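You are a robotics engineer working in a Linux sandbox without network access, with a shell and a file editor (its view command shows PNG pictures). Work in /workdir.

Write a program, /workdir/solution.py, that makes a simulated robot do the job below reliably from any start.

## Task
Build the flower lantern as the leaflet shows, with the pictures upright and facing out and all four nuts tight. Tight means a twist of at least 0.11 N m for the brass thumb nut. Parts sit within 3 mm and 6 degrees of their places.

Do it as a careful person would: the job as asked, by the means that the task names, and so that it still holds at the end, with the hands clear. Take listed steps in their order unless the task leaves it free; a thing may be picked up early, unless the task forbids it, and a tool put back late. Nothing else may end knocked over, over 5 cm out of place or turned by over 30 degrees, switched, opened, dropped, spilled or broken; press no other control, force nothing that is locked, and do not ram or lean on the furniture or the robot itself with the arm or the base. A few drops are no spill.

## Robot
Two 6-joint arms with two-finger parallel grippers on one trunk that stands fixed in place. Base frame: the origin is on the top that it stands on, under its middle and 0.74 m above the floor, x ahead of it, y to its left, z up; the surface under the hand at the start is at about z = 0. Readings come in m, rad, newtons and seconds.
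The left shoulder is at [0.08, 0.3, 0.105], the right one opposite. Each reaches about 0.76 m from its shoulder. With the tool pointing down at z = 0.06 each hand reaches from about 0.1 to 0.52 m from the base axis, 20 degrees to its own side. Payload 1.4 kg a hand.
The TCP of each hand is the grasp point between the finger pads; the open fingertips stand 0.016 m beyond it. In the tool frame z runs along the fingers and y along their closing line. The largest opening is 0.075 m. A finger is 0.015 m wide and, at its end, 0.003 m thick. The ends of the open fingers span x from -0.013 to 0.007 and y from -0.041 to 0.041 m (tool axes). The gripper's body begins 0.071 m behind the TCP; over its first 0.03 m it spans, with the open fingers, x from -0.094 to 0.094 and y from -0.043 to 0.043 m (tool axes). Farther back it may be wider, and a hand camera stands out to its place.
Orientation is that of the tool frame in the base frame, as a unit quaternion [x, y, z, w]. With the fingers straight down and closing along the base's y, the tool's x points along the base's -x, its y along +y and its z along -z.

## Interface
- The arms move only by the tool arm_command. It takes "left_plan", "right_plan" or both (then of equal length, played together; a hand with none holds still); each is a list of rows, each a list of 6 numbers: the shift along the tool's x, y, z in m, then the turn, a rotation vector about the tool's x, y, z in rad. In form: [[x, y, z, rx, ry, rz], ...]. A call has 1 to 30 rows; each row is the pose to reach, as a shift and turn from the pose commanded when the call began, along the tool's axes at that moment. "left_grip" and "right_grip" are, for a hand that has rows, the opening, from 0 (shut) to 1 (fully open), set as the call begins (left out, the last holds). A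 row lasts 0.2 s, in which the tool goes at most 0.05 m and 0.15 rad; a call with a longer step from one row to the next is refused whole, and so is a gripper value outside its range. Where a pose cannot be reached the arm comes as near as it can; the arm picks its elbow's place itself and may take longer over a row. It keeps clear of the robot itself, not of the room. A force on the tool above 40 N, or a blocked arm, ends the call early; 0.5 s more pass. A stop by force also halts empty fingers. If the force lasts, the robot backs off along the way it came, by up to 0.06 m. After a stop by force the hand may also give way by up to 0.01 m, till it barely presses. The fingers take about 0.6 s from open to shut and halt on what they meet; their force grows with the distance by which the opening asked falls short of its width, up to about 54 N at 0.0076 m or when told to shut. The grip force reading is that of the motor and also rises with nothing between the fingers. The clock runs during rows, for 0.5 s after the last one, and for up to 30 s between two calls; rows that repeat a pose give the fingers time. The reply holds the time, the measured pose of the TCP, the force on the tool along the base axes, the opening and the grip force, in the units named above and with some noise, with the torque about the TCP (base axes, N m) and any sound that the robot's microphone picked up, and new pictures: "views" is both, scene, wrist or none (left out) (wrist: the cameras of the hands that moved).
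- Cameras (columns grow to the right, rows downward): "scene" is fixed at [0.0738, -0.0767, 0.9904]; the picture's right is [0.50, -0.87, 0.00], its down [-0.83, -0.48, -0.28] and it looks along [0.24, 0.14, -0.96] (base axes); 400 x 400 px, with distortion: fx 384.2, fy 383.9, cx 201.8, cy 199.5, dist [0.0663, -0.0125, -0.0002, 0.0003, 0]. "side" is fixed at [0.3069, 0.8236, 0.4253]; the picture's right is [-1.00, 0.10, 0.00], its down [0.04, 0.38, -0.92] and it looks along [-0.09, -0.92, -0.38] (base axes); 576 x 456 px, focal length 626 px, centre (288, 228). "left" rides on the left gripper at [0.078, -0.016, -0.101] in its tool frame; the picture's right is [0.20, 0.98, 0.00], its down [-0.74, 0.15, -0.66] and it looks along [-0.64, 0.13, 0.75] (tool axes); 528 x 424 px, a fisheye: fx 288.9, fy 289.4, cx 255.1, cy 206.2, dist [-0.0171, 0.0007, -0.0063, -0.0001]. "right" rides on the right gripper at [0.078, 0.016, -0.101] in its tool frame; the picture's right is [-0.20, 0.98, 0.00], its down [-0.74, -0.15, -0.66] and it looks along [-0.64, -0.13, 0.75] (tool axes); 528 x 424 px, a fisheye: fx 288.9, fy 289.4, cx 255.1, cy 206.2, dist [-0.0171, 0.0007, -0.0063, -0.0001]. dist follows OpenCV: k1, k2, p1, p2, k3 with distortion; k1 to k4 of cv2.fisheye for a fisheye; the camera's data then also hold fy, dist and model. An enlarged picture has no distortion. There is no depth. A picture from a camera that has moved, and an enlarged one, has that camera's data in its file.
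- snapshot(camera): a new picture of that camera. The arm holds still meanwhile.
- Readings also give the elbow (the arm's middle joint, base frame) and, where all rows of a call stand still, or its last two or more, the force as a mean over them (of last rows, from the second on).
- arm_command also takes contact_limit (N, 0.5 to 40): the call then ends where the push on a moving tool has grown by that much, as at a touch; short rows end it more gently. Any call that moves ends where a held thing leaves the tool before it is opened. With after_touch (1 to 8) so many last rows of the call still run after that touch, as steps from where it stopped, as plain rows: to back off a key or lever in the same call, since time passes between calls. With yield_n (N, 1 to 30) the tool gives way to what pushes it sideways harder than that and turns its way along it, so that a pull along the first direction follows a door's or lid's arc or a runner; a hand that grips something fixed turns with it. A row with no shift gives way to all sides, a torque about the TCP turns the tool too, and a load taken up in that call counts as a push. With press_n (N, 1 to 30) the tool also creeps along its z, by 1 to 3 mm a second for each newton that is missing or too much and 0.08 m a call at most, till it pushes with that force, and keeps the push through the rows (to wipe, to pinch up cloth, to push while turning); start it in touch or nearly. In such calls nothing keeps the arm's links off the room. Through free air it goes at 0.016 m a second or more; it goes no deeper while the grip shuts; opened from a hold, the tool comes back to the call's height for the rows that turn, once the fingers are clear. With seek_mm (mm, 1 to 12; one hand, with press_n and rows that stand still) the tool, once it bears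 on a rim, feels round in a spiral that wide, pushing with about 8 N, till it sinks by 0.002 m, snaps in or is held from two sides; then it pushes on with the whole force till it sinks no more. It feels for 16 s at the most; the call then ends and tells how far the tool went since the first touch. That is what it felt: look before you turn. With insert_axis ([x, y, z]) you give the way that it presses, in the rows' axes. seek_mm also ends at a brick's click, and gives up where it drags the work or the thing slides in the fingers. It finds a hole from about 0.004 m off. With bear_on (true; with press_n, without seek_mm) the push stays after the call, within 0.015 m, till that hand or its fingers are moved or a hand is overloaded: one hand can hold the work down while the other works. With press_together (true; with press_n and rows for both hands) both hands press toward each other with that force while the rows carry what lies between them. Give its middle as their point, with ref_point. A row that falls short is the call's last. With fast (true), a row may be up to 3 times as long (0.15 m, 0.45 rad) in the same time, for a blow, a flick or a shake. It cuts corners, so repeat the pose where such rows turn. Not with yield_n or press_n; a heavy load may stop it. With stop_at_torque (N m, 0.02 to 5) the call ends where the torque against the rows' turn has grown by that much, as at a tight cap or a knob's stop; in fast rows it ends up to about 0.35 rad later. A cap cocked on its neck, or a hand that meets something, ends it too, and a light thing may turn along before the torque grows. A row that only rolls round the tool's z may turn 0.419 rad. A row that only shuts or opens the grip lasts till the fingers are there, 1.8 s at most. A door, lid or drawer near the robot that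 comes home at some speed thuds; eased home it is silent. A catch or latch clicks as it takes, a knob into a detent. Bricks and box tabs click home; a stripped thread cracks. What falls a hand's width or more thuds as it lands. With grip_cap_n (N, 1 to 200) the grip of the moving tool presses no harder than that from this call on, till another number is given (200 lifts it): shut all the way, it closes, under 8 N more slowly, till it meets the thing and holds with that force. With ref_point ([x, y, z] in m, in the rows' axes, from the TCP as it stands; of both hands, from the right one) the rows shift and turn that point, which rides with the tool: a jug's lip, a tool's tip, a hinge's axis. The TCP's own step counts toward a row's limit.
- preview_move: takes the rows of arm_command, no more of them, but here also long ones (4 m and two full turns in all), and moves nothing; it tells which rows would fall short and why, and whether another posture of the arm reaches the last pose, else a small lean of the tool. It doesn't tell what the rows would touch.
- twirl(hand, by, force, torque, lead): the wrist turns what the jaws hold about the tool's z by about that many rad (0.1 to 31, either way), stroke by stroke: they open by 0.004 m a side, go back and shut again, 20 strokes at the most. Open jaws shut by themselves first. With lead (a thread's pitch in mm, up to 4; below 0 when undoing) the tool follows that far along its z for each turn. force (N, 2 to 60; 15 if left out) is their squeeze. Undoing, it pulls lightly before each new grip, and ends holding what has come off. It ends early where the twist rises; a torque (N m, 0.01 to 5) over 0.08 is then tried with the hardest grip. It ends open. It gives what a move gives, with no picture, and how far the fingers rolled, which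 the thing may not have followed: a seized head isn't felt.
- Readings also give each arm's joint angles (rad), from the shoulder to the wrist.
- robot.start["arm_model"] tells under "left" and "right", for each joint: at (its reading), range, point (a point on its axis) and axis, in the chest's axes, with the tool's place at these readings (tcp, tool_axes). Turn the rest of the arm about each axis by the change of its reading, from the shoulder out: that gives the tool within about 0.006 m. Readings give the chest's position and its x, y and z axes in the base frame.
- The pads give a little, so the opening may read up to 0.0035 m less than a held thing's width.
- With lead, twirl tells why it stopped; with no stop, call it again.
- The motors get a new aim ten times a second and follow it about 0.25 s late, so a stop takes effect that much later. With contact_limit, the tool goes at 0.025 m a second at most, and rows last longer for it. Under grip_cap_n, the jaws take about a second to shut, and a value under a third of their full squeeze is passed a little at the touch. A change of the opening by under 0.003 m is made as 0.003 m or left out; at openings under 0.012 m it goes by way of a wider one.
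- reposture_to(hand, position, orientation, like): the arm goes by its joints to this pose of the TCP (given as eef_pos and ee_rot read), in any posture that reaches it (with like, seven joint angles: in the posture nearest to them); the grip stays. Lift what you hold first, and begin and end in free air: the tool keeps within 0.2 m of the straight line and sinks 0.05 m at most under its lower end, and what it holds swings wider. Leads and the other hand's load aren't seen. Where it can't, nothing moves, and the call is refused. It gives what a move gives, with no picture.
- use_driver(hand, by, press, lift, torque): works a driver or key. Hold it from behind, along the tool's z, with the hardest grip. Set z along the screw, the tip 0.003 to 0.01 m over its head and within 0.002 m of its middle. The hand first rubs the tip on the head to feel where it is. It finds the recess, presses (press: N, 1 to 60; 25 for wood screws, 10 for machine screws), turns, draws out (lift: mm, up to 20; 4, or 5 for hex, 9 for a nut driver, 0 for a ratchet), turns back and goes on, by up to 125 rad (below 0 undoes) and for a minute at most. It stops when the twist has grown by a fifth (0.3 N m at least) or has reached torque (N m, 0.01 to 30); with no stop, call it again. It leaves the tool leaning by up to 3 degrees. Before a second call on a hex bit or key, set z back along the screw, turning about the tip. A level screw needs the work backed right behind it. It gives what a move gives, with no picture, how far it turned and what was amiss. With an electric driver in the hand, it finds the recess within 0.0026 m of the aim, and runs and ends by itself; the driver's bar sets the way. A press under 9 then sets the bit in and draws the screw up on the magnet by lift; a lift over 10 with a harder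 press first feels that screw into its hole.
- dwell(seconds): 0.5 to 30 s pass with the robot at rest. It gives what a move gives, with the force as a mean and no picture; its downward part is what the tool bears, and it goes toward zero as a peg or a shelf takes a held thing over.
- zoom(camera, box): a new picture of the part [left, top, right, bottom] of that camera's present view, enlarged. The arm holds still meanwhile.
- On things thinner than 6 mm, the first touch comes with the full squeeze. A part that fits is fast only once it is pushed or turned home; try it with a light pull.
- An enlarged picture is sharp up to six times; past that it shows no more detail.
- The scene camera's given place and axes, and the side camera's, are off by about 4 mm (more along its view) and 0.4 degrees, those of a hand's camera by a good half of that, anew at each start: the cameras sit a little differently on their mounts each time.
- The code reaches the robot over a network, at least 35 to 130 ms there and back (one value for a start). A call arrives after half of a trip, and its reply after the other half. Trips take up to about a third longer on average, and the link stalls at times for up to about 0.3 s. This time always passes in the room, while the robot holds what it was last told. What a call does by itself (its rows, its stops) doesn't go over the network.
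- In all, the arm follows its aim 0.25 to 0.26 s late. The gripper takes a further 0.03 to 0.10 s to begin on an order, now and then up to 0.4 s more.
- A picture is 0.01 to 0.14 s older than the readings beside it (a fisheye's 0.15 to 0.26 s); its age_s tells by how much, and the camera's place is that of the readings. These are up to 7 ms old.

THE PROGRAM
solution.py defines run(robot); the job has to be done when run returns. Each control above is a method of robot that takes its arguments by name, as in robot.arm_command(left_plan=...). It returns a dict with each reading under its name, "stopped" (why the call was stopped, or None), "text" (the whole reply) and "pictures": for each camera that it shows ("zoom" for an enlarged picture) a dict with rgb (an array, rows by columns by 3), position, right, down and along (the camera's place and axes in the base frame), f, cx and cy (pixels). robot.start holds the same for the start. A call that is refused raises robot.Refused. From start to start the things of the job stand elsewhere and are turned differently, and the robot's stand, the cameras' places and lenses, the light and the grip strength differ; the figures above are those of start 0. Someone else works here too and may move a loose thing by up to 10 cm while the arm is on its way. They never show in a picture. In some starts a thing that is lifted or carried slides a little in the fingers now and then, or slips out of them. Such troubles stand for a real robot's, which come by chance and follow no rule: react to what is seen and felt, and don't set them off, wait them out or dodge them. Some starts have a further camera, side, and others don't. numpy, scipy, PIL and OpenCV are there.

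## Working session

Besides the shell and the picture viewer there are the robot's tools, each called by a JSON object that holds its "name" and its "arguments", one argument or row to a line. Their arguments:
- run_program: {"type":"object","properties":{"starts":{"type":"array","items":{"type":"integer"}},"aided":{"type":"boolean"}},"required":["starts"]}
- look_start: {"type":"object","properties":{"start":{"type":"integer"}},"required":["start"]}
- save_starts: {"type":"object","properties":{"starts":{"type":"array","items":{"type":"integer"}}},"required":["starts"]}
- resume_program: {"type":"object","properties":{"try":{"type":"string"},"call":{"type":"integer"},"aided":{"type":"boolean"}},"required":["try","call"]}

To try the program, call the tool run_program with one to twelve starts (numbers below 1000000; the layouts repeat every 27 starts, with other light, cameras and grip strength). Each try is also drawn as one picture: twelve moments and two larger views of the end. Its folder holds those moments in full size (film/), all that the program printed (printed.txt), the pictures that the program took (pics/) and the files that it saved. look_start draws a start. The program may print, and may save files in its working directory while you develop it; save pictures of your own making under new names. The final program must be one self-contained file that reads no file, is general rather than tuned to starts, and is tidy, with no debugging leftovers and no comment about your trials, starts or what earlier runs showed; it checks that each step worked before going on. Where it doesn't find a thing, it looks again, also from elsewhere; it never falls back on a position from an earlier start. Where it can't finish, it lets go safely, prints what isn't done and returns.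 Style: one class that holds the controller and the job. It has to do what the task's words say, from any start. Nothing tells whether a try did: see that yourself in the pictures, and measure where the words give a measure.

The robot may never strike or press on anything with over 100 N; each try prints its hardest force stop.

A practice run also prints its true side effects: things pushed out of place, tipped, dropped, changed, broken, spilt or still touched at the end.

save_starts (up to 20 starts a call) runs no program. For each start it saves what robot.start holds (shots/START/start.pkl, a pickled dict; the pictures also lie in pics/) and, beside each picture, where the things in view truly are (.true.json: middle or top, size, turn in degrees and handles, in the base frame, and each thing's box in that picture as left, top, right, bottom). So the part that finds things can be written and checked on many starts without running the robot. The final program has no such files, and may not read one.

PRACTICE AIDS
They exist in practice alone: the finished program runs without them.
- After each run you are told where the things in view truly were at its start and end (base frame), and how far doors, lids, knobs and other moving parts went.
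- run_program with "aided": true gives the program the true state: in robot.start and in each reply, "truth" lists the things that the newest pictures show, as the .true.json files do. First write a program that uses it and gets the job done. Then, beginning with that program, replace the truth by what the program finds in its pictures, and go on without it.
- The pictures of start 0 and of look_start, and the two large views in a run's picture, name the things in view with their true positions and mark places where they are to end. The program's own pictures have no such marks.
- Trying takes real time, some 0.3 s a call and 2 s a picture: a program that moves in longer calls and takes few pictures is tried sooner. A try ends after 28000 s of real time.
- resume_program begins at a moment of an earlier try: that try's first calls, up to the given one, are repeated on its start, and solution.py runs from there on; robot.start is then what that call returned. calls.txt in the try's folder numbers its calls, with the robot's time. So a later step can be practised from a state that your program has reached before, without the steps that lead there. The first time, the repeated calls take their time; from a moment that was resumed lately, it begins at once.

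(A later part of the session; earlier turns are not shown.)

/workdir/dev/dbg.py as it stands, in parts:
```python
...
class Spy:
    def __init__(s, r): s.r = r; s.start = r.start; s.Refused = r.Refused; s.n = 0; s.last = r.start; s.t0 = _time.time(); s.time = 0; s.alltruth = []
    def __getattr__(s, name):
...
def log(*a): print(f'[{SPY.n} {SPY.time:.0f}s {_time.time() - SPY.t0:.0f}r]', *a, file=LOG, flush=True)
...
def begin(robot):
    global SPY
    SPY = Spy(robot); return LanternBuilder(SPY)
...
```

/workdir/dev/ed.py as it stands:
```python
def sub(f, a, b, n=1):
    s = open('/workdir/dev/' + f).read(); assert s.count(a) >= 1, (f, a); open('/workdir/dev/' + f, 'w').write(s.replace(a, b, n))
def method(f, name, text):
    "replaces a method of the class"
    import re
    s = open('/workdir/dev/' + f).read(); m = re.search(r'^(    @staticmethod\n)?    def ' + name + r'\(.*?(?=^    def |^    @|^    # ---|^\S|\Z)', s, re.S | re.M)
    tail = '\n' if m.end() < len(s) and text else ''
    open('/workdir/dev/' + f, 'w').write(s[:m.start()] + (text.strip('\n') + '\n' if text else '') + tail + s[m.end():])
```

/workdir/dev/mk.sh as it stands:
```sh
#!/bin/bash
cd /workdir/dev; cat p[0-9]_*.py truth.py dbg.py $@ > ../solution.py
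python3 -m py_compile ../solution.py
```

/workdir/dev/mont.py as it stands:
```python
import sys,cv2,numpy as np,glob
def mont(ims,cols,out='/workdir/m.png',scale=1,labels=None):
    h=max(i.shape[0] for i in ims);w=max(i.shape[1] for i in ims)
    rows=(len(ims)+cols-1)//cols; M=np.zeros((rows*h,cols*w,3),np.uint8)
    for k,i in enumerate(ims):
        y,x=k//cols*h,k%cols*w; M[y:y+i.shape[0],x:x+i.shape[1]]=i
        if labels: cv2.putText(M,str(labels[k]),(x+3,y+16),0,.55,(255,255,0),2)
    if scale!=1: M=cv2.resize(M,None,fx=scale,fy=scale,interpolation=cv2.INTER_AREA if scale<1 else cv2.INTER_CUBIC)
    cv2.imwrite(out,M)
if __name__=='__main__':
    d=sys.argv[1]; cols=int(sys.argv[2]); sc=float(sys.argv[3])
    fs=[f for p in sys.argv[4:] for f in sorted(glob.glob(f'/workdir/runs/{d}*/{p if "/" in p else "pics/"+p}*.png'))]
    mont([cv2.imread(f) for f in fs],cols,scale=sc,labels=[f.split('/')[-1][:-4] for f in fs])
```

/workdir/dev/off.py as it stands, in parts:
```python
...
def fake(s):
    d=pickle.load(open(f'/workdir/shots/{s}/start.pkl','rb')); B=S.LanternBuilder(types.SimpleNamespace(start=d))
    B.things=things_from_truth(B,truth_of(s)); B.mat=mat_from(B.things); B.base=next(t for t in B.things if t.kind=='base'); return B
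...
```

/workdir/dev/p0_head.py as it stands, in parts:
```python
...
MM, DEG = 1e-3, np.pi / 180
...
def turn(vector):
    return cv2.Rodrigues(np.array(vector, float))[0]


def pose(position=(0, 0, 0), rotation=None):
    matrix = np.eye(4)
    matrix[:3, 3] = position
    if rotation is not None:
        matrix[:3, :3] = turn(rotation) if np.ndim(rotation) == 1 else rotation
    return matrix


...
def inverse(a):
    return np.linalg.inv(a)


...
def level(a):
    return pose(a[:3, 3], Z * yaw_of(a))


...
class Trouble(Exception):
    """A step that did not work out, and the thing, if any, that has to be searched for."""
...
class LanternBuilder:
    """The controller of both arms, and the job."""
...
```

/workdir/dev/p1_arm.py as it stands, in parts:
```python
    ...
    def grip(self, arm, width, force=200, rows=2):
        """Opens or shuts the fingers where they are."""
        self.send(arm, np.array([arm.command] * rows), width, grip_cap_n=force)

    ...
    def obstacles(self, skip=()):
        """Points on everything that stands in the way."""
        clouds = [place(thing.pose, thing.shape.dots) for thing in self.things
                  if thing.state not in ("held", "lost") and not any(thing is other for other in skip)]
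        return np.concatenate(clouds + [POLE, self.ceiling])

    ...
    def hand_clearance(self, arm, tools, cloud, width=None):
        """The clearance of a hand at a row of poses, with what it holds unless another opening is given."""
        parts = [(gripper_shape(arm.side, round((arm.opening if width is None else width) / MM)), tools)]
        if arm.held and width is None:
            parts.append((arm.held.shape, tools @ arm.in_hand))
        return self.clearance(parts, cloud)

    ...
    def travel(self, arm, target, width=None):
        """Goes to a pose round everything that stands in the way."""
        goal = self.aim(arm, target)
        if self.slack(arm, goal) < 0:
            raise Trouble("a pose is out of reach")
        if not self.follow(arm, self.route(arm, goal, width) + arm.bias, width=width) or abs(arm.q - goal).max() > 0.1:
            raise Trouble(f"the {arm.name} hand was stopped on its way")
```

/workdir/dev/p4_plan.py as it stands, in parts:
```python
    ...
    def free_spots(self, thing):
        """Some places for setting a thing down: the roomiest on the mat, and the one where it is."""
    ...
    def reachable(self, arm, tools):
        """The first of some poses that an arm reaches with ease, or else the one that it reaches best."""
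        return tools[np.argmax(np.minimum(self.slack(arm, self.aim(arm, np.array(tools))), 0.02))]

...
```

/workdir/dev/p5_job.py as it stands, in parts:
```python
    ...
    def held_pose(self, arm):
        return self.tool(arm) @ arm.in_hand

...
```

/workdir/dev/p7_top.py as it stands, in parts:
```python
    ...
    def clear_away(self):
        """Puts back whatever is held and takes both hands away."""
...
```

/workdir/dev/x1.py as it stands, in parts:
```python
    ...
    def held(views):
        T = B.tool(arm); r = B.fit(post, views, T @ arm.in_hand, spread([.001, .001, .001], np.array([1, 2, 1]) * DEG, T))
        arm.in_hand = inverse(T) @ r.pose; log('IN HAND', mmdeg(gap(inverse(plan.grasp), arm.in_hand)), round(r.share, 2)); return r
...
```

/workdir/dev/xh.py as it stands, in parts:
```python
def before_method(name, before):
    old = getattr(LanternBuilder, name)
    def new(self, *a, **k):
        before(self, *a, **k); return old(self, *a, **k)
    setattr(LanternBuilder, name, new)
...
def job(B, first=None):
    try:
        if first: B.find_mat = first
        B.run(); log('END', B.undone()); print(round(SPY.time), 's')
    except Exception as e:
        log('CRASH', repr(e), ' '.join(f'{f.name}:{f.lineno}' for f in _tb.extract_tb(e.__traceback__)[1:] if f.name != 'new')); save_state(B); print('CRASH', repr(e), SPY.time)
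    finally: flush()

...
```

```bash
cd /workdir/runs && grep -n -B8 -A22 "TROUBLE" 030_start141/log.txt | grep -v "   fit\|   grid" | cut -c1-220 | head -60; grep -h "leaves\|left the\|slip" */log.txt | cut -c1-200 | sort | uniq -c | sort -rn | head
```

```text
146-[43 81s 159r] RELOCATED False candle[ 496 -167   28]t90 T[ 33.9  10.4 -11.9] tilt 90.0/0
147:[43 81s 159r] TROUBLE the candle is not where it was advance:1841 install:1535 take:1344
148-[44 85s 163r] STATE saved {'arm_command': 62, 'snapshot': 2, 'zoom': 25} cpu 37
150-[48 88s 169r] explored right 1
152-[51 92s 175r] explored right 2
154-[51 92s 175r] FOUND candle[ 426 -184    9]t0 T[-5.5 -4.2 -0.3] tilt 0.0/0
155-[51 92s 175r] SURVEYED lost: []
156-[51 92s 175r] STATE saved {'arm_command': 67, 'snapshot': 2, 'zoom': 27} cpu 40
157-[51 92s 175r] == INSTALL candle right at [ 426.49 -184.18    9.22] lean 25 cost 1.1
168-[54 95s 180r] RELOCATED True candle[ 426 -184    9]t0 T[-5.7 -4.5 -0.1] tilt 0.0/0
--
711-[560 665s 1549r] TOOK frame opening 0.0311 [ 0.59 -0.09 -1.31]mm [ 0.04 -0.3  -0.39]deg
712-[560 665s 1549r]    GRIPPED T[-3.3 -4.9 -0. ] tilt 0.1/0
718:[565 670s 1575r] TROUBLE the lantern is not where it was advance:1838 steer:1444 view_lantern:1287
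719-[566 673s 1577r] STATE saved {'arm_command': 1214, 'snapshot': 2, 'zoom': 213} cpu 88
721-[570 676s 1582r] explored left 1
723-[573 679s 1587r] explored left 2
725-[576 683s 1593r] explored left 3
727-[579 687s 1599r] explored left 4
729-[582 691s 1605r] explored left 5
731-[585 693s 1609r] explored left 6
733-[588 697s 1614r] explored left 7
735-[588 697s 1615r] FOUND base[ 371  124    9]t0 T[-3.1 -4.6 -0.5] tilt 0.0/0
736-[588 697s 1615r] SURVEYED lost: []
737-[588 697s 1615r] STATE saved {'arm_command': 1231, 'snapshot': 2, 'zoom': 222} cpu 99
738-[588 697s 1616r] == INSTALL nut left at [278.03 -57.89   9.02] lean 10 cost 2.4
--
1094-[919 1169s 2586r] RELOCATED True roof[ 227 -133    9]t0 T[-5.  -3.3 -0.8] tilt 0.0/0
1097-[925 1174s 2596r] TOOK roof opening 0.0168 [ 0.67  0.53 -0.37]mm [-1.    0.45  0.34]deg
1098-[925 1174s 2596r]    GRIPPED T[-5.3 -3.4 -0.8] tilt 1.0/1
1099-[927 1178s 2603r] STOPPED arm_command stopped in row 7 (left hand): the held thing left the tool; the commanded pose is now the measured one
1100-[927 1178s 2603r]    TEXT heard: thud
1101-[927 1178s 2603r]    TEXT stopped in row 7 (left hand): the held thing left the tool; the commanded pose is now the measured one
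1102:[927 1178s 2603r] TROUBLE the left hand was stopped on its way advance:1841 install:1539 insert:1510 travel:672
1103-[929 1181s 2605r] STATE saved {'arm_command': 2105, 'snapshot': 2, 'zoom': 296} cpu 131
1105-[933 1185s 2610r] explored left 1
1107-[936 1188s 2615r] explored left 2
1111-[936 1188s 2616r] FOUND roof[279 -74   9]t0 T[-4.7 -3.8 -0.5] tilt 0.2/0
1112-[936 1188s 2616r] SURVEYED lost: []
1113-[936 1188s 2616r] STATE saved {'arm_command': 2110, 'snapshot': 2, 'zoom': 299} cpu 134
1114-[936 1188s 2616r] == INSTALL roof left at [279.4  -73.9    9.14] lean 15 cost 1.0
1120-[939 1192s 2621r] RELOCATED True roof[280 -74   9]t0 T[-4.4 -4.2 -0.9] tilt 0.3/0
1123-[945 1198s 2631r] TOOK roof opening 0.0168 [-1.01 -0.1   0.44]mm [ 0.05 -0.13  0.07]deg
1124-[945 1198s 2631r]    GRIPPED T[-4.6 -3.3 -0.9] tilt 0.3/0
      1 [941 1278s 3077r] STOPPED arm_command stopped in row 8 (right hand): the held thing left the tool; the commanded pose is now the measured one
      1 [941 1278s 3077r]    TEXT stopped in row 8 (right hand): the held thing left the tool; the commanded pose is now the measured one
      1 [927 1178s 2603r] STOPPED arm_command stopped in row 7 (left hand): the held thing left the tool; the commanded pose is now the measured one
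      1 [927 1178s 2603r]    TEXT stopped in row 7 (left hand): the held thing left the tool; the commanded pose is now the measured one
      1 [864 1246s 2378r] TROUBLE a nut has left the fingers advance:1779 fasten:1760 screw:1560
      1 [864 1246s 2378r] STOPPED arm_command stopped in row 8 (right hand): the held thing left the tool; the commanded pose is now the measured one
      1 [864 1246s 2378r]    TEXT stopped in row 8 (right hand): the held thing left the tool; the commanded pose is now the measured one
      1 [857 1231s 2358r] TROUBLE a nut has left the fingers advance:1779 fasten:1760 screw:1560
      1 [857 1231s 2358r] STOPPED arm_command stopped in row 10 (right hand): the held thing left the tool; the commanded pose is now the measured one
      1 [857 1231s 2358r]    TEXT stopped in row 10 (right hand): the held thing left the tool; the commanded pose is now the measured one
```

```bash
cd /workdir/dev && cat > x11.py <<'EOF'
DROPS = dict(candle=55, post=25, frame=0)
def _drop(old=LanternBuilder.insert):
    def new(B, arm, seat):
        kind = arm.held.kind
        if kind in DROPS:
            tilt = DROPS.pop(kind) * DEG
            spot = B.free_spots(arm.held)[1:]
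            at = level(B.held_pose(arm)); opts = [pose(s[:3, 3] + Z * .06, at[:3, :3]) @ inverse(arm.in_hand) @ pose(rotation=Y * tilt * sg) for s in sorted(spot[:8], key=lambda s: np.linalg.norm((s - at)[:3, 3])) for sg in (1, -1)]
            opts = [o for o in opts if B.hand_clearance(arm, o[None], B.obstacles()) > .01]
            B.travel(arm, B.reachable(arm, opts)); log('DROP', kind)
            B.grip(arm, .075); B.grip(arm, 0, rows=4); raise Trouble('dropped for a test')
        return old(B, arm, seat)
    LanternBuilder.insert = new
_drop()
def _stop(B, kind):
    if kind == 'panel': raise KeyboardInterrupt
def run(robot):
    global VERBOSE
    VERBOSE = 2
    B = begin(robot); before_method('advance', _stop)
    try: job(B)
    except KeyboardInterrupt: B.clear_away(); log('END')
EOF
./mk.sh xh.py x11.py; (SEED=5 timeout 500 python3 mock.py 2 22 20 | cut -c1-250)
```

```text
 2 980s 464c 132l cpu17 can: r1.6 pos: r1.1 l1.9 l1.3 l1.4 pan: l1.8 l1.7 Sr3.4 l1.4 l1.8 fra: r1.3 nut: l2.2 Tl1.8 l2.3 Tr1.4 l2.6 l2.9 roo: l0.9 r 29 38 29 38
22 810s 415c 107l cpu16 can: r1.6 pos: r1.0 r1.0 r1.2 r1.2 pan: r1.0 Sr9.7 r1.1 Sr4.7 r1.6 r2.4 fra: r1.1 nut: r2.6 Sr0.2 r2.5 r2.4 FAIL Trouble('no nut can be brought to its place') advance:1884
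20 973s 508c 136l cpu16 can: l1.6 pos: l1.7 l1.5 l1.6 l1.6 pan: l1.9 l2.4 l2.8 Sl2.0 l1.7 fra: l2.4 nut: Sl0.2 l2.2 Tl2.4 l2.6 l2.6 Tr2.3 l2.8 roo: l0.9 r 29 36 27 37
```

```bash
cd /workdir/dev && python3 - <<'EOF'
from off import *
B=fake(22)
for t in B.things:
    if t.kind=='nut': print(t.pose)
EOF
cat truth.py | head -50
```

```text
[[-0.67 -0.74  0.    0.36]
 [ 0.74 -0.67  0.   -0.41]
 [ 0.    0.    1.    0.01]
 [ 0.    0.    0.    1.  ]]
[[-0.87 -0.48  0.    0.33]
 [ 0.48 -0.87  0.   -0.3 ]
 [ 0.    0.    1.    0.01]
 [ 0.    0.    0.    1.  ]]
[[-0.98 -0.19  0.    0.27]
 [ 0.19 -0.98  0.   -0.22]
 [ 0.    0.    1.    0.01]
 [ 0.    0.    0.    1.  ]]
[[-0.99 -0.    0.14  0.3 ]
 [ 0.14 -0.    0.99 -0.48]
 [ 0.    1.    0.    0.01]
 [ 0.    0.    0.    1.  ]]

# ---- development only: things from the truth
def things_from_truth(B, truth):
    kinds = {'base': 'base', 'post': 'post', 'panel': 'panel', 'frame': 'frame', 'nut': 'nut', 'candle': 'candle', 'roof': 'roof'}
    seen = {(t['name'], tuple(t['centre'])): t for t in truth}
    out = []
    for t in seen.values():
        kind = next((k for k in kinds if t['name'].endswith(k)), None)
        if kind is None: continue
        R = turn(Z * t['yaw'] * DEG)
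        if kind == 'panel': R = R @ turn(-X * 3 * DEG)
        if kind == 'nut': R = R @ turn(X * t['tilt'] * DEG)
        at = pose(t['centre'], R) @ pose(-Z * t['size'][2] / 2)
        if kind != 'panel' and t['tilt'] == 0: at[2, 3] = round(t['foot_top_z'][0] / .009) * .009
        out.append(Record(kind=kind, pose=at, shape=SHAPES[kind], state='loose', tight=False))
    for t in list(out):
        k = dict(panel='stand', post='peg').get(t.kind)
        if k: out.append(Record(kind=k, pose=pose([*t.pose[:2, 3], MAT_TOP], Z * yaw_of(t.pose)), shape=SHAPES[k], state='fixed'))
    out.append(Record(kind='rails', pose=mat_from(out) @ pose([.06, -.16, 0], Z * np.pi / 2), shape=SHAPES['rails'], state='fixed'))
    return out
def mat_from(things):
    P = np.array(sorted(t.pose[:3, 3].tolist() for t in things if t.kind == 'post'))
    yaw = np.arctan2(*(P[-1] - P[0])[1::-1])
    return pose([*P.mean(0)[:2], MAT_TOP], Z * yaw) @ pose(-Y * .125)
```

```bash
cd /workdir/dev && python3 - <<'EOF'
from ed import sub
sub('truth.py', "if kind == 'nut': R = R @ turn(X * t['tilt'] * DEG)", "if kind == 'nut': R = R @ turn(X * t['tilt'] * DEG) @ turn(-Z * np.pi / 2)")
EOF
./mk.sh xh.py x11.py; (SEED=5 timeout 500 python3 mock.py 22 18 | cut -c1-250)
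```

```text
22 990s 516c 132l cpu15 can: r1.6 pos: r1.0 r1.0 r1.2 r1.2 pan: r1.0 Sr9.7 r1.1 Sr4.7 r1.6 r2.4 fra: r1.1 nut: r2.6 Tr2.3 Sr0.2 r2.8 Sr0.2 r2.5 r2.5 roo: r1.0 r 39 33 26 33
18 1016s 500c 135l cpu15 can: r1.6 pos: l2.0 l1.3 l1.0 l1.1 pan: l1.4 l1.7 Sl3.4 l1.5 l1.7 fra: l1.2 nut: l2.2 Tr2.1 Tl1.4 r3.4 l2.6 l2.5 roo: l0.9 r 28 38 29 37
```

{"name": "run_program", "arguments": {
  "starts": [162,170,184]
}}

```text
start 162: the program ran to its end; ended at 38 s after 31 calls; force stops 0; side effects: none; picture: runs/032_start162/film.png
truly, at the start (base frame, m): lantern base middle [0.346, 0.104, 0.077], turned -176.0 degrees; battery candle middle [0.256, -0.071, 0.04], turned -7.0 degrees; grooved corner post middle [0.219, 0.225, 0.06], turned -90.0 degrees; grooved corner post middle [0.283, 0.225, 0.06], turned -90.0 degrees; grooved corner post middle [0.347, 0.225, 0.06], turned -90.0 degrees; grooved corner post middle [0.411, 0.225, 0.06], turned -90.0 degrees; flower panel middle [0.222, 0.325, 0.056], turned -90.0 degrees; flower panel middle [0.286, 0.325, 0.056], turned -90.0 degrees; flower panel middle [0.35, 0.325, 0.056], turned -90.0 degrees; flower panel middle [0.414, 0.325, 0.056], turned -90.0 degrees; lantern top frame middle [0.375, -0.06, 0.022], turned -90.0 degrees; lantern roof middle [0.087, -0.068, 0.021], turned -180.0 degrees; brass thumb nut middle [0.444, 0.078, 0.016], turned 75.0 degrees; brass thumb nut middle [0.271, -0.149, 0.016], turned 145.0 degrees; brass thumb nut middle [0.211, -0.01, 0.016], turned 90.0 degrees; brass thumb nut middle [0.224, -0.163, 0.016], turned 119.0 degrees
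truly, at the end (base frame, m): lantern base middle [0.346, 0.104, 0.077], turned -176.0 degrees; battery candle middle [0.256, -0.071, 0.04], turned -7.0 degrees; grooved corner post middle [0.219, 0.225, 0.06], turned -90.0 degrees; grooved corner post middle [0.283, 0.225, 0.06], turned -90.0 degrees; grooved corner post middle [0.347, 0.225, 0.06], turned -90.0 degrees; grooved corner post middle [0.411, 0.225, 0.06], turned -90.0 degrees; flower panel middle [0.222, 0.325, 0.056], turned -90.0 degrees; flower panel middle [0.286, 0.325, 0.056], turned -90.0 degrees; flower panel middle [0.35, 0.325, 0.056], turned -90.0 degrees; flower panel middle [0.414, 0.325, 0.056], turned -90.0 degrees; lantern top frame middle [0.375, -0.06, 0.022], turned -90.0 degrees; lantern roof middle [0.087, -0.068, 0.021], turned -180.0 degrees; brass thumb nut middle [0.444, 0.078, 0.016], turned 75.0 degrees; brass thumb nut middle [0.271, -0.149, 0.016], turned 145.0 degrees; brass thumb nut middle [0.211, -0.01, 0.016], turned 90.0 degrees; brass thumb nut middle [0.224, -0.163, 0.016], turned 119.0 degrees
CRASH TypeError("'function' object is not iterable") 38.0

start 170: the program ran to its end; ended at 33 s after 28 calls; force stops 0; side effects: none; picture: runs/032_start170/film.png
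truly, at the start (base frame, m): lantern base middle [0.367, -0.249, 0.077], turned -93.0 degrees; battery candle middle [0.36, -0.505, 0.04], turned 123.0 degrees; grooved corner post middle [0.271, -0.12, 0.06], turned -91.0 degrees; grooved corner post middle [0.335, -0.121, 0.06], turned -91.0 degrees; grooved corner post middle [0.399, -0.122, 0.06], turned -91.0 degrees; grooved corner post middle [0.463, -0.123, 0.06], turned -91.0 degrees; flower panel middle [0.275, -0.02, 0.056], turned -91.0 degrees; flower panel middle [0.339, -0.021, 0.056], turned -91.0 degrees; flower panel middle [0.403, -0.022, 0.056], turned -91.0 degrees; flower panel middle [0.467, -0.023, 0.056], turned -91.0 degrees; lantern top frame middle [0.453, -0.398, 0.022], turned -95.0 degrees; lantern roof middle [0.257, -0.57, 0.027], turned 24.0 degrees; brass thumb nut middle [0.477, -0.299, 0.016], turned -75.0 degrees; brass thumb nut middle [0.328, -0.435, 0.016], turned -109.0 degrees; brass thumb nut middle [0.285, -0.352, 0.016], turned 59.0 degrees; brass thumb nut middle [0.227, -0.447, 0.016], turned -155.0 degrees
truly, at the end (base frame, m): lantern base middle [0.367, -0.249, 0.077], turned -93.0 degrees; battery candle middle [0.36, -0.505, 0.04], turned 123.0 degrees; grooved corner post middle [0.271, -0.12, 0.06], turned -91.0 degrees; grooved corner post middle [0.335, -0.121, 0.06], turned -91.0 degrees; grooved corner post middle [0.399, -0.122, 0.06], turned -91.0 degrees; grooved corner post middle [0.463, -0.123, 0.06], turned -91.0 degrees; flower panel middle [0.275, -0.02, 0.056], turned -91.0 degrees; flower panel middle [0.339, -0.021, 0.056], turned -91.0 degrees; flower panel middle [0.403, -0.022, 0.056], turned -91.0 degrees; flower panel middle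 [0.467, -0.023, 0.056], turned -91.0 degrees; lantern top frame middle [0.453, -0.398, 0.022], turned -95.0 degrees; lantern roof middle [0.257, -0.57, 0.027], turned 24.0 degrees; brass thumb nut middle [0.477, -0.299, 0.016], turned -75.0 degrees; brass thumb nut middle [0.328, -0.435, 0.016], turned -109.0 degrees; brass thumb nut middle [0.285, -0.352, 0.016], turned 59.0 degrees; brass thumb nut middle [0.227, -0.447, 0.016], turned -155.0 degrees
CRASH TypeError("'function' object is not iterable") 33.0

start 184: the program ran to its end; ended at 36 s after 28 calls; force stops 0; side effects: none; picture: runs/032_start184/film.png
truly, at the start (base frame, m): lantern base middle [0.393, -0.142, 0.077], turned 24.0 degrees; battery candle middle [0.483, -0.414, 0.04], turned 131.0 degrees; grooved corner post middle [0.269, -0.025, 0.06], turned -90.0 degrees; grooved corner post middle [0.333, -0.025, 0.06], turned -90.0 degrees; grooved corner post middle [0.397, -0.025, 0.06], turned -90.0 degrees; grooved corner post middle [0.461, -0.025, 0.06], turned -90.0 degrees; flower panel middle [0.272, 0.075, 0.056], turned -90.0 degrees; flower panel middle [0.336, 0.075, 0.056], turned -90.0 degrees; flower panel middle [0.4, 0.075, 0.056], turned -90.0 degrees; flower panel middle [0.464, 0.075, 0.056], turned -90.0 degrees; lantern top frame middle [0.425, -0.31, 0.022], turned -90.0 degrees; lantern roof middle [0.239, -0.387, 0.03], turned 57.0 degrees; brass thumb nut middle [0.362, -0.41, 0.016], turned 132.0 degrees; brass thumb nut middle [0.328, -0.299, 0.016], turned 151.0 degrees; brass thumb nut middle [0.267, -0.216, 0.016], turned 169.0 degrees; brass thumb nut middle [0.296, -0.478, 0.008], turned 172.0 degrees
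truly, at the end (base frame, m): lantern base middle [0.393, -0.142, 0.077], turned 24.0 degrees; battery candle middle [0.483, -0.414, 0.04], turned 131.0 degrees; grooved corner post middle [0.269, -0.025, 0.06], turned -90.0 degrees; grooved corner post middle [0.333, -0.025, 0.06], turned -90.0 degrees; grooved corner post middle [0.397, -0.025, 0.06], turned -90.0 degrees; grooved corner post middle [0.461, -0.025, 0.06], turned -90.0 degrees; flower panel middle [0.272, 0.075, 0.056], turned -90.0 degrees; flower panel middle [0.336, 0.075, 0.056], turned -90.0 degrees; flower panel middle [0.4, 0.075, 0.056], turned -90.0 degrees; flower panel middle [0.464, 0.075, 0.056], turned -90.0 degrees; lantern top frame middle [0.425, -0.31, 0.022], turned -90.0 degrees; lantern roof middle [0.239, -0.387, 0.03], turned 57.0 degrees; brass thumb nut middle [0.362, -0.41, 0.016], turned 132.0 degrees; brass thumb nut middle [0.328, -0.299, 0.016], turned 151.0 degrees; brass thumb nut middle [0.267, -0.216, 0.016], turned 169.0 degrees; brass thumb nut middle [0.296, -0.478, 0.008], turned 172.0 degrees
CRASH TypeError("'function' object is not iterable") 35.5
```

```bash
cd /workdir/runs && grep CRASH 032_start162/log.txt; grep -n "TIPPING\|SIGNS\|^def turn\|^TIMES\|^def job\|^def true" ../solution.py | head -30; grep -n "def draw\|def place\|def line\|def grasp" ../solution.py
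```

```text
[31 38s 48r] CRASH TypeError("'function' object is not iterable") run:1943 build:1922 survey:1831 detect:1808 <lambda>:2101 _desc:2100 vs_truth:2080
66:def turn(vector):
319:TIPPING = dict(candle=Record(middle=CANDLE_H / 2, along=0.0, tips=0.01, angle=79 * DEG),
326:    at = spin(1, tilt) @ pose(-Z * TIPPING[kind].middle)
381:SIGNS = dict(
1204:        how, way, lying = HANDLING[kind], TIPPING[kind], resting(kind, np.pi / 2)
1439:            middle = place(at, Z * TIPPING[kind].middle)
1472:        middle = place(thing.pose, Z * TIPPING[thing.kind].middle)
1744:        points, materials = SHAPES[thing.kind].dots, SIGNS[thing.kind][0].layers.values()
1801:        places = self.candidates(kind, SIGNS[kind])[:len(self.lost(kind)) + 4]
1830:                    for kind in SIGNS:
1869:            if kind in TIPPING and tilt_of(part.pose) > 30 * DEG:
2087:def true(B, *names, low=.0):
2107:def job(B, first=None):
96:def place(a, points):
110:def line(a, b, shift=0.01, angle=0.1):
330:def grasp(spot, heading, lean, lowest):
1093:    def placed(self, kind=None):
1199:        def grasps(tilt, leans):
1660:    def place_mat(self, views):
1996:def draw(B, view, items):
```

```bash
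cd /workdir/dev && sed -i 's/s.time = 0; s.alltruth = \[\]/s.time = 0; s.alltruth = []; s.truth = []/' dbg.py && ./mk.sh xh.py x11.py
```

```text
(no output)
```

{"name": "run_program", "arguments": {
  "starts": [162,170,184],
  "aided": true
}}

```text
start 162: the program ran to its end; ended at 406 s after 333 calls; force stops 0; side effects: none; picture: runs/033_start162/film.png
truly, at the start (base frame, m): lantern base middle [0.346, 0.104, 0.077], turned -176.0 degrees; battery candle middle [0.256, -0.071, 0.04], turned -7.0 degrees; grooved corner post middle [0.219, 0.225, 0.06], turned -90.0 degrees; grooved corner post middle [0.283, 0.225, 0.06], turned -90.0 degrees; grooved corner post middle [0.347, 0.225, 0.06], turned -90.0 degrees; grooved corner post middle [0.411, 0.225, 0.06], turned -90.0 degrees; flower panel middle [0.222, 0.325, 0.056], turned -90.0 degrees; flower panel middle [0.286, 0.325, 0.056], turned -90.0 degrees; flower panel middle [0.35, 0.325, 0.056], turned -90.0 degrees; flower panel middle [0.414, 0.325, 0.056], turned -90.0 degrees; lantern top frame middle [0.375, -0.06, 0.022], turned -90.0 degrees; lantern roof middle [0.087, -0.068, 0.021], turned -180.0 degrees; brass thumb nut middle [0.444, 0.078, 0.016], turned 75.0 degrees; brass thumb nut middle [0.271, -0.149, 0.016], turned 145.0 degrees; brass thumb nut middle [0.211, -0.01, 0.016], turned 90.0 degrees; brass thumb nut middle [0.224, -0.163, 0.016], turned 119.0 degrees
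truly, at the end (base frame, m): lantern base middle [0.346, 0.104, 0.077], turned -176.0 degrees; battery candle middle [0.347, 0.104, 0.056], turned -17.0 degrees; grooved corner post middle [0.298, 0.146, 0.076], turned 4.0 degrees; grooved corner post middle [0.388, 0.152, 0.076], turned -86.0 degrees; grooved corner post middle [0.304, 0.056, 0.076], turned -176.0 degrees; grooved corner post middle [0.395, 0.061, 0.076], turned -86.0 degrees; flower panel middle [0.223, 0.325, 0.056], turned -90.0 degrees; flower panel middle [0.287, 0.325, 0.056], turned -90.0 degrees; flower panel middle [0.351, 0.325, 0.056], turned -90.0 degrees; flower panel middle [0.415, 0.325, 0.056], turned -90.0 degrees; lantern top frame middle [0.375, -0.06, 0.022], turned -90.0 degrees; lantern roof middle [0.087, -0.068, 0.021], turned -180.0 degrees; brass thumb nut middle [0.444, 0.078, 0.016], turned 75.0 degrees; brass thumb nut middle [0.271, -0.149, 0.016], turned 145.0 degrees; brass thumb nut middle [0.211, -0.01, 0.016], turned 90.0 degrees; brass thumb nut middle [0.224, -0.163, 0.016], turned 119.0 degrees
Trying again: dropped for a test
Trying again: the candle is not where it was
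Trying again: dropped for a test

start 170: the program ran to its end; ended at 302 s after 182 calls; force stops 0; side effects: none; picture: runs/033_start170/film.png
truly, at the start (base frame, m): lantern base middle [0.367, -0.249, 0.077], turned -93.0 degrees; battery candle middle [0.36, -0.505, 0.04], turned 123.0 degrees; grooved corner post middle [0.271, -0.12, 0.06], turned -91.0 degrees; grooved corner post middle [0.335, -0.121, 0.06], turned -91.0 degrees; grooved corner post middle [0.399, -0.122, 0.06], turned -91.0 degrees; grooved corner post middle [0.463, -0.123, 0.06], turned -91.0 degrees; flower panel middle [0.275, -0.02, 0.056], turned -91.0 degrees; flower panel middle [0.339, -0.021, 0.056], turned -91.0 degrees; flower panel middle [0.403, -0.022, 0.056], turned -91.0 degrees; flower panel middle [0.467, -0.023, 0.056], turned -91.0 degrees; lantern top frame middle [0.453, -0.398, 0.022], turned -95.0 degrees; lantern roof middle [0.257, -0.57, 0.027], turned 24.0 degrees; brass thumb nut middle [0.477, -0.299, 0.016], turned -75.0 degrees; brass thumb nut middle [0.328, -0.435, 0.016], turned -109.0 degrees; brass thumb nut middle [0.285, -0.352, 0.016], turned 59.0 degrees; brass thumb nut middle [0.227, -0.447, 0.016], turned -155.0 degrees
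truly, at the end (base frame, m): lantern base middle [0.367, -0.249, 0.077], turned -93.0 degrees; battery candle middle [0.539, -0.522, 0.019], turned 89.0 degrees; grooved corner post middle [0.271, -0.12, 0.06], turned -91.0 degrees; grooved corner post middle [0.335, -0.121, 0.06], turned -91.0 degrees; grooved corner post middle [0.399, -0.122, 0.06], turned -91.0 degrees; grooved corner post middle [0.463, -0.123, 0.06], turned -91.0 degrees; flower panel middle [0.276, -0.02, 0.056], turned -91.0 degrees; flower panel middle [0.34, -0.021, 0.056], turned -91.0 degrees; flower panel middle [0.404, -0.022, 0.056], turned -91.0 degrees; flower panel middle [0.468, -0.023, 0.056], turned -91.0 degrees; lantern top frame middle [0.453, -0.398, 0.022], turned -95.0 degrees; lantern roof middle [0.257, -0.57, 0.027], turned 24.0 degrees; brass thumb nut middle [0.477, -0.299, 0.016], turned -75.0 degrees; brass thumb nut middle [0.328, -0.435, 0.016], turned -109.0 degrees; brass thumb nut middle [0.285, -0.352, 0.016], turned 59.0 degrees; brass thumb nut middle [0.227, -0.447, 0.016], turned -155.0 degrees
Trying again: dropped for a test
Trying again: the candle lies otherwise than it seemed
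Trying again: the candle lies otherwise than it seemed
Trying again: the candle lies otherwise than it seemed
Trying again: the candle lies otherwise than it seemed
Trying again: the candle lies otherwise than it seemed
Trying again: the candle lies otherwise than it seemed
Trying again: the candle lies otherwise than it seemed
Trying again: the candle lies otherwise than it seemed
Trying again: the candle lies otherwise than it seemed
Giving up: the same step keeps failing
Not done: candle, post, panel, frame, nut, roof
302 s

start 184: the program ran to its end; ended at 500 s after 373 calls; force stops 0; side effects: none; picture: runs/033_start184/film.png
truly, at the start (base frame, m): lantern base middle [0.393, -0.142, 0.077], turned 24.0 degrees; battery candle middle [0.483, -0.414, 0.04], turned 131.0 degrees; grooved corner post middle [0.269, -0.025, 0.06], turned -90.0 degrees; grooved corner post middle [0.333, -0.025, 0.06], turned -90.0 degrees; grooved corner post middle [0.397, -0.025, 0.06], turned -90.0 degrees; grooved corner post middle [0.461, -0.025, 0.06], turned -90.0 degrees; flower panel middle [0.272, 0.075, 0.056], turned -90.0 degrees; flower panel middle [0.336, 0.075, 0.056], turned -90.0 degrees; flower panel middle [0.4, 0.075, 0.056], turned -90.0 degrees; flower panel middle [0.464, 0.075, 0.056], turned -90.0 degrees; lantern top frame middle [0.425, -0.31, 0.022], turned -90.0 degrees; lantern roof middle [0.239, -0.387, 0.03], turned 57.0 degrees; brass thumb nut middle [0.362, -0.41, 0.016], turned 132.0 degrees; brass thumb nut middle [0.328, -0.299, 0.016], turned 151.0 degrees; brass thumb nut middle [0.267, -0.216, 0.016], turned 169.0 degrees; brass thumb nut middle [0.296, -0.478, 0.008], turned 172.0 degrees
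truly, at the end (base frame, m): lantern base middle [0.393, -0.142, 0.077], turned 24.0 degrees; battery candle middle [0.393, -0.142, 0.056], turned -35.0 degrees; grooved corner post middle [0.334, -0.119, 0.076], turned -156.0 degrees; grooved corner post middle [0.371, -0.202, 0.076], turned -156.0 degrees; grooved corner post middle [0.452, -0.166, 0.076], turned -67.0 degrees; grooved corner post middle [0.417, -0.083, 0.076], turned -66.0 degrees; flower panel middle [0.273, 0.075, 0.056], turned -90.0 degrees; flower panel middle [0.337, 0.075, 0.056], turned -90.0 degrees; flower panel middle [0.401, 0.075, 0.056], turned -90.0 degrees; flower panel middle [0.465, 0.075, 0.056], turned -90.0 degrees; lantern top frame middle [0.425, -0.31, 0.022], turned -90.0 degrees; lantern roof middle [0.239, -0.387, 0.03], turned 57.0 degrees; brass thumb nut middle [0.362, -0.41, 0.016], turned 131.0 degrees; brass thumb nut middle [0.328, -0.299, 0.016], turned 151.0 degrees; brass thumb nut middle [0.267, -0.216, 0.016], turned 169.0 degrees; brass thumb nut middle [0.296, -0.478, 0.008], turned 172.0 degrees
Trying again: dropped for a test
Trying again: the candle lies otherwise than it seemed
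Trying again: the candle lies otherwise than it seemed
Trying again: the candle lies otherwise than it seemed
Trying again: dropped for a test
```

```bash
cd /workdir/runs; for s in 162 170 184; do echo $s; grep "==\|TROUBLE\|FOUND\|RELOC\|DROP\|SEATED\|STOPPED" 033_start$s/log.txt | awk -F'[][ ]' '$2>=30' | cut -c1-150 | head -36; done
```

```text
162
[31 38s 49r] FOUND base[ 343  104    9]t0 T[-3.   0.1 -0.6] tilt 0.0/0
[31 38s 50r] FOUND post[ 280  225    9]t0 T[-3.   0.1 -0.1] tilt 0.0/0
[31 38s 50r] FOUND post[ 344  225    9]t0 T[-3.   0.1 -0. ] tilt 0.0/0
[31 38s 50r] FOUND post[ 408  225    9]t0 T[-3.   0.2 -0.1] tilt 0.0/0
[31 38s 51r] FOUND post[ 216  225    9]t0 T[-3.   0.2 -0.1] tilt 0.0/0
[31 38s 52r] FOUND panel[ 344  325    9]t0 T[-3.6  0.1  0.5] tilt 3.1/3
[31 38s 53r] FOUND panel[ 216  325    9]t0 T[-3.5  0.1  0.4] tilt 3.1/3
[31 38s 55r] FOUND panel[ 280  325    9]t0 T[-3.5  0.1  0.5] tilt 3.1/3
[31 38s 56r] FOUND panel[ 408  325    9]t0 T[-3.8  0.2  0.5] tilt 3.0/3
[31 38s 56r] FOUND frame[372 -60  18]t0 T[-3.  -0.2 -0.1] tilt 0.1/0
[31 38s 57r] FOUND candle[253 -71   9]t0 T[-2.9 -0.2 -0.3] tilt 0.0/0
[31 38s 58r] FOUND nut[208 -10   9]t0 T[-3.  -0.1 -0. ] tilt 0.0/0
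[31 38s 59r] FOUND nut[ 221 -163    9]t0 T[-3.2  0.3 -0. ] tilt 0.0/0
[31 38s 59r] FOUND nut[ 268 -149    9]t0 T[-3.1  0.2 -0. ] tilt 0.0/0
[31 38s 60r] FOUND nut[ 441   78    9]t0 T[-3.   0.  -0.1] tilt 0.0/0
[38 63s 87r] FOUND roof[ 84 -68   0]t0 T[-3.  -0.2 -0.7] tilt 0.0/0
[38 63s 87r] == INSTALL candle left at [253.08 -71.23   9.2 ] lean 20 cost 0.6
[41 67s 93r] RELOCATED True candle[253 -71   9]t0 T[-3.1 -0.1 -0.2] tilt 0.0/0
[48 77s 110r] DROP candle
[50 80s 116r] TROUBLE dropped for a test advance:1883 install:1581
[59 91s 130r] FOUND candle[271 -45  28]t90 T[-3.3  0.5  0.2] tilt 90.0/90
[59 91s 131r] == SET_ASIDE candle left at [270.55 -45.11  28.15] lean -43 cost 0.7
[62 95s 137r] RELOCATED False candle[271 -46  28]t90 T[-3.1 -0.2  0.1] tilt 90.0/90
[62 95s 137r] TROUBLE the candle is not where it was advance:1872 set_aside:1469 take:1380
[70 105s 151r] FOUND candle[271 -45  28]t90 T[-3.2  0.5  0.1] tilt 90.0/90
[70 105s 151r] == SET_ASIDE candle left at [270.62 -45.18  28.14] lean -43 cost 1.5
[73 109s 157r] RELOCATED True candle[271 -45  28]t90 T[-3.3  0.   0.1] tilt 90.0/90
[85 127s 195r] == INSTALL candle left at [ 242.78   89.85    9.  ] lean 15 cost 1.0
[88 130s 200r] RELOCATED True candle[ 239   87    9]t0 T[-2.6 -0.2 -0.2] tilt 0.0/0
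[109 150s 240r]    SEATED candle [ 0.21 -0.23  0.69]mm [-0.56 -0.37 -0.1 ]deg
[109 150s 240r] == INSTALL post left at [ 215.98  225.16    8.94] lean 25 cost 1.8
[112 154s 246r] RELOCATED True post[ 216  226    9]t0 T[-3.1  0.6  0. ] tilt 0.0/0
[120 164s 269r] DROP post
[122 167s 275r] TROUBLE dropped for a test advance:1883 install:1581
[131 178s 291r] FOUND post[ 204   70   18]t90 T[-3.4  0.3 -0. ] tilt 90.0/90
[131 178s 292r] == SET_ASIDE post right at [ 203.02  172.33   17.97] lean -43 cost 2.2
170
[74 116s 186r] == INSTALL candle right at [ 367.81 -497.1     8.98] lean 20 cost 0.9
[77 122s 192r] RELOCATED True candle[ 368 -495    9]t0 T[ 7.5  9.9 -0.3] tilt 0.0/0
[85 133s 216r] DROP candle
[87 136s 223r] TROUBLE dropped for a test advance:1883 install:1581
[102 162s 258r] FOUND candle[ 428 -520   28]t90 T[  7.5  10.9   0.2] tilt 90.0/90
[105 166s 266r] FOUND panel[280  -9   9]t0 T[  7.5  10.7   0.3] tilt 3.1/3
[105 166s 266r] == SET_ASIDE candle right at [ 427.54 -520.16   28.2 ] lean -43 cost 0.6
[108 173s 274r] RELOCATED True candle[ 399 -491   28]t90 T[21.5 -3.8  0.1] tilt 90.0/90
[108 173s 274r] TROUBLE the candle lies otherwise than it seemed advance:1872 set_aside:1469 take:1383
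[109 177s 277r] == SET_ASIDE candle right at [ 399.46 -490.72   28.13] lean 100 cost 1.1
[112 178s 281r] RELOCATED True candle[ 428 -520   28]t90 T[  7.4  10.9   0.1] tilt 90.0/90
[112 178s 281r] TROUBLE the candle lies otherwise than it seemed advance:1872 set_aside:1469 take:1383
[113 182s 284r] == SET_ASIDE candle right at [ 427.54 -520.06   28.11] lean -43 cost 1.5
[116 184s 289r] RELOCATED True candle[ 399 -491   28]t90 T[21.6 -3.9  0. ] tilt 90.0/90
[116 184s 289r] TROUBLE the candle lies otherwise than it seemed advance:1872 set_aside:1469 take:1383
[117 187s 292r] == SET_ASIDE candle right at [ 399.5  -490.9    28.01] lean 90 cost 1.3
[120 189s 296r] RELOCATED True candle[ 427 -520   28]t90 T[  7.3  10.9   0.1] tilt 90.0/90
[120 189s 296r] TROUBLE the candle lies otherwise than it seemed advance:1872 set_aside:1469 take:1383
[121 193s 299r] == SET_ASIDE candle right at [ 427.48 -520.05   28.11] lean -43 cost 2.3
[124 195s 304r] RELOCATED True candle[ 400 -491   28]t90 T[21.6 -3.9  0. ] tilt 90.0/90
[124 195s 304r] TROUBLE the candle lies otherwise than it seemed advance:1872 set_aside:1469 take:1383
[125 198s 307r] == SET_ASIDE candle right at [ 399.5  -490.87   28.04] lean 110 cost 1.7
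[128 200s 312r] RELOCATED True candle[ 428 -520   28]t90 T[  7.4  10.8   0. ] tilt 90.0/90
[128 200s 312r] TROUBLE the candle lies otherwise than it seemed advance:1872 set_aside:1469 take:1383
[129 204s 315r] == SET_ASIDE candle right at [ 427.53 -520.18   28.04] lean -43 cost 3.2
[132 206s 320r] RELOCATED True candle[ 399 -491   28]t90 T[21.6 -3.8  0.1] tilt 90.0/90
[132 206s 320r] TROUBLE the candle lies otherwise than it seemed advance:1872 set_aside:1469 take:1383
[133 209s 323r] == SET_ASIDE candle right at [ 399.44 -490.77   28.09] lean 90 cost 2.2
[136 211s 328r] RELOCATED True candle[ 399 -490   28]t90 T[21.2 -3.5  0.2] tilt 90.0/90
[150 232s 364r] == SET_ASIDE candle left at [ 271.88 -242.56   28.1 ] lean -43 cost 0.8
[155 247s 382r] RELOCATED True candle[ 252 -208   28]t90 T[ 7.8  9.7 -0.2] tilt 90.0/90
[155 247s 382r] TROUBLE the candle lies otherwise than it seemed advance:1872 set_aside:1469 take:1383
[156 251s 386r] == SET_ASIDE candle right at [ 251.55 -207.89   27.85] lean -80 cost 1.3
[160 265s 401r] RELOCATED True candle[ 272 -243   28]t90 T[-2.3 27.4  0.3] tilt 90.0/90
[160 265s 401r] TROUBLE the candle lies otherwise than it seemed advance:1872 set_aside:1469 take:1383
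[161 268s 405r] == SET_ASIDE candle right at [ 271.64 -243.2    28.25] lean 58 cost 0.9
184
[54 83s 120r] FOUND nut[ 312 -469    9]t90 T[ 14.4   2.3   1. ] tilt 90.0/90
[54 83s 120r] == INSTALL candle right at [ 498.29 -411.83    9.04] lean 20 cost 0.8
[57 88s 126r] RELOCATED True candle[ 498 -412    9]t0 T[15.   1.9 -0.2] tilt 0.0/0
[66 100s 147r] DROP candle
[68 103s 154r] TROUBLE dropped for a test advance:1883 install:1581
[77 116s 171r] FOUND candle[ 426 -411   28]t90 T[33.6 -3.5  0.2] tilt 90.0/90
[77 116s 171r] == SET_ASIDE candle right at [ 426.13 -410.75   28.21] lean 100 cost 0.8
[80 120s 177r] RELOCATED True candle[ 466 -421   28]t90 T[ 14.1   1.7   0.2] tilt 90.0/90
[80 120s 177r] TROUBLE the candle lies otherwise than it seemed advance:1872 set_aside:1469 take:1383
[81 124s 180r] == SET_ASIDE candle right at [ 465.58 -421.24   28.2 ] lean -43 cost 0.6
[84 126s 185r] RELOCATED True candle[ 426 -410   28]t90 T[33.6 -3.6  0.1] tilt 90.0/90
[84 126s 185r] TROUBLE the candle lies otherwise than it seemed advance:1872 set_aside:1469 take:1383
[85 130s 189r] == SET_ASIDE candle right at [ 426.18 -410.49   28.1 ] lean 120 cost 1.0
[88 132s 194r] RELOCATED True candle[ 426 -410   28]t90 T[33.6 -3.4  0.1] tilt 90.0/90
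[101 153s 232r] == SET_ASIDE candle right at [ 279.42 -156.66   28.1 ] lean 58 cost 0.6
[104 156s 237r] RELOCATED True candle[ 257 -122   28]t90 T[ 15.2   2.4   0.2] tilt 90.0/90
[104 156s 237r] TROUBLE the candle lies otherwise than it seemed advance:1872 set_aside:1469 take:1383
[105 161s 242r] == SET_ASIDE candle left at [ 256.8  -122.31   28.15] lean 120 cost 0.9
[109 174s 256r] RELOCATED True candle[ 257 -123   28]t90 T[ 15.3   2.3   0.1] tilt 90.0/90
[122 190s 286r] == SET_ASIDE candle right at [ 251.61 -101.15   28.1 ] lean 58 cost 0.9
[126 199s 297r] RELOCATED True candle[ 252 -100   28]t90 T[ 14.6   2.2   0. ] tilt 90.0/90
[140 219s 331r] == INSTALL candle right at [ 488.3  -417.64    9.  ] lean 20 cost 1.0
[143 221s 336r] RELOCATED True candle[ 486 -415    9]t0 T[15.   2.5 -0.2] tilt 0.0/0
[173 251s 405r]    SEATED candle [ 0.04  0.27  0.55]mm [-1.02 -0.69 -0.54]deg
[173 251s 405r] == INSTALL post right at [284.05 -22.93   8.91] lean 20 cost 0.9
[176 256s 411r] RELOCATED True post[284 -23   9]t0 T[15.   1.9 -0.1] tilt 0.0/0
[186 268s 435r] DROP post
[188 271s 442r] TROUBLE dropped for a test advance:1883 install:1581
[197 283s 458r] FOUND post[311 -80  18]t90 T[ 15.3   2.1   0.2] tilt 89.7/90
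[197 283s 458r] == INSTALL post right at [347.99 -22.89   8.99] lean 20 cost 1.0
[200 287s 464r] RELOCATED True post[348 -23   9]t0 T[ 14.9   1.6   0.1] tilt 0.0/0
[225 316s 545r]    SEATED post [ 0.34 -0.41  0.18]mm [-0.03 -0.13 -0.02]deg
[225 316s 546r] == SET_ASIDE post right at [ 309.82   22.12   18.44] lean -80 cost 2.6
[228 321s 553r] RELOCATED True post[310 -80  18]t90 T[ 15.2   1.7   0.4] tilt 90.0/90
[245 341s 597r] == SET_ASIDE post left at [355.05 -54.44  18.  ] lean 58 cost 1.5
[250 354s 611r] RELOCATED True post[355 -55  18]t89 T[ 15.2   1.8   0.2] tilt 89.5/90
```

```bash
cd /workdir/dev && cat dm.py; grep "fit candle" ../runs/033_start170/log.txt | awk -F'[][ ]' '$2==108 || $2==112' | cut -c1-160; python3 dm.py 033_start170 3 0.8 108 112 155
```

```text
import sys,glob,cv2
from mont import mont
d=glob.glob(f'/workdir/runs/{sys.argv[1]}')[0]; cols=int(sys.argv[2]); sc=float(sys.argv[3]); fs=[]
for a in sys.argv[4:]:
    lo,hi=(a.split('-')+[a])[:2]
    for n in range(int(lo),int(hi)+1): fs+=(glob.glob(f'{d}/dbg/{n:04d}.jpg') or sorted(glob.glob(f'{d}/pics/{n:03d}_*.png')))[:1]
mont([cv2.imread(f) for f in fs],cols,scale=sc,labels=[f.split('/')[-1][:-4] for f in fs]); print(len(fs))
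[108 173s 273r]    fit candle loose [-0.57  0.2   0.  ]mm [-0.  0.  0.]deg share 0.16 227
[108 173s 273r]    fit candle loose [ 0.81 -4.7   0.01]mm [ 0.   -0.    3.75]deg share 0.16 234
[108 173s 273r]    fit candle loose [-0.6  -7.24  0.04]mm [  0.    -0.01 -15.9 ]deg share 0.15 176
[108 173s 274r]    fit candle loose [-5.93 -1.95 -0.01]mm [-0.   -0.    7.98]deg share 0.14 223
[108 173s 274r]    fit candle loose [-0.42 -0.39  0.08]mm [ 0.    0.   -1.64]deg share 0.58 228
[108 173s 274r]    fit candle loose [ 0.49 -2.71  0.03]mm [ 0.    0.01 -6.39]deg share 0.18 241
[108 173s 274r]    fit candle loose [ 0.23  1.7  -0.02]mm [ 0.   -0.    6.19]deg share 0.12 242
[108 173s 274r]    fit candle loose [-6.96 -1.23 -0.01]mm [ 0.    0.   -8.95]deg share 0.17 228
[108 173s 274r]    fit candle loose [ 0.71 -0.03  0.03]mm [ 0.    0.   -1.37]deg share 0.61 220
[112 178s 281r]    fit candle loose [-1.21  1.61  0.05]mm [-0.01  0.01 -0.01]deg share 0.28 230
[112 178s 281r]    fit candle loose [-1.66  5.06 -0.01]mm [  0.     0.   -17.83]deg share 0.16 232
[112 178s 281r]    fit candle loose [ 0.22 -1.82  0.  ]mm [-0.01  0.01 -0.91]deg share 0.28 185
[112 178s 281r]    fit candle loose [ 4.03  2.    0.05]mm [ 0.   -0.    2.61]deg share 0.18 252
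[112 178s 281r]    fit candle loose [-0.71  0.14  0.01]mm [ 0.01  0.01 -1.14]deg share 0.73 236
[112 178s 281r]    fit candle loose [-0.66 -5.48  0.  ]mm [-0.    0.   16.25]deg share 0.16 179
[112 178s 281r]    fit candle loose [ 0.54 -2.35  0.  ]mm [-0.01  0.01 -0.89]deg share 0.27 188
[112 178s 281r]    fit candle loose [ 2.33  1.8   0.07]mm [-0.01 -0.    2.68]deg share 0.18 236
[112 178s 281r]    fit candle loose [ 0.04  0.56  0.09]mm [ 0.    0.   -1.13]deg share 0.71 232
3
```

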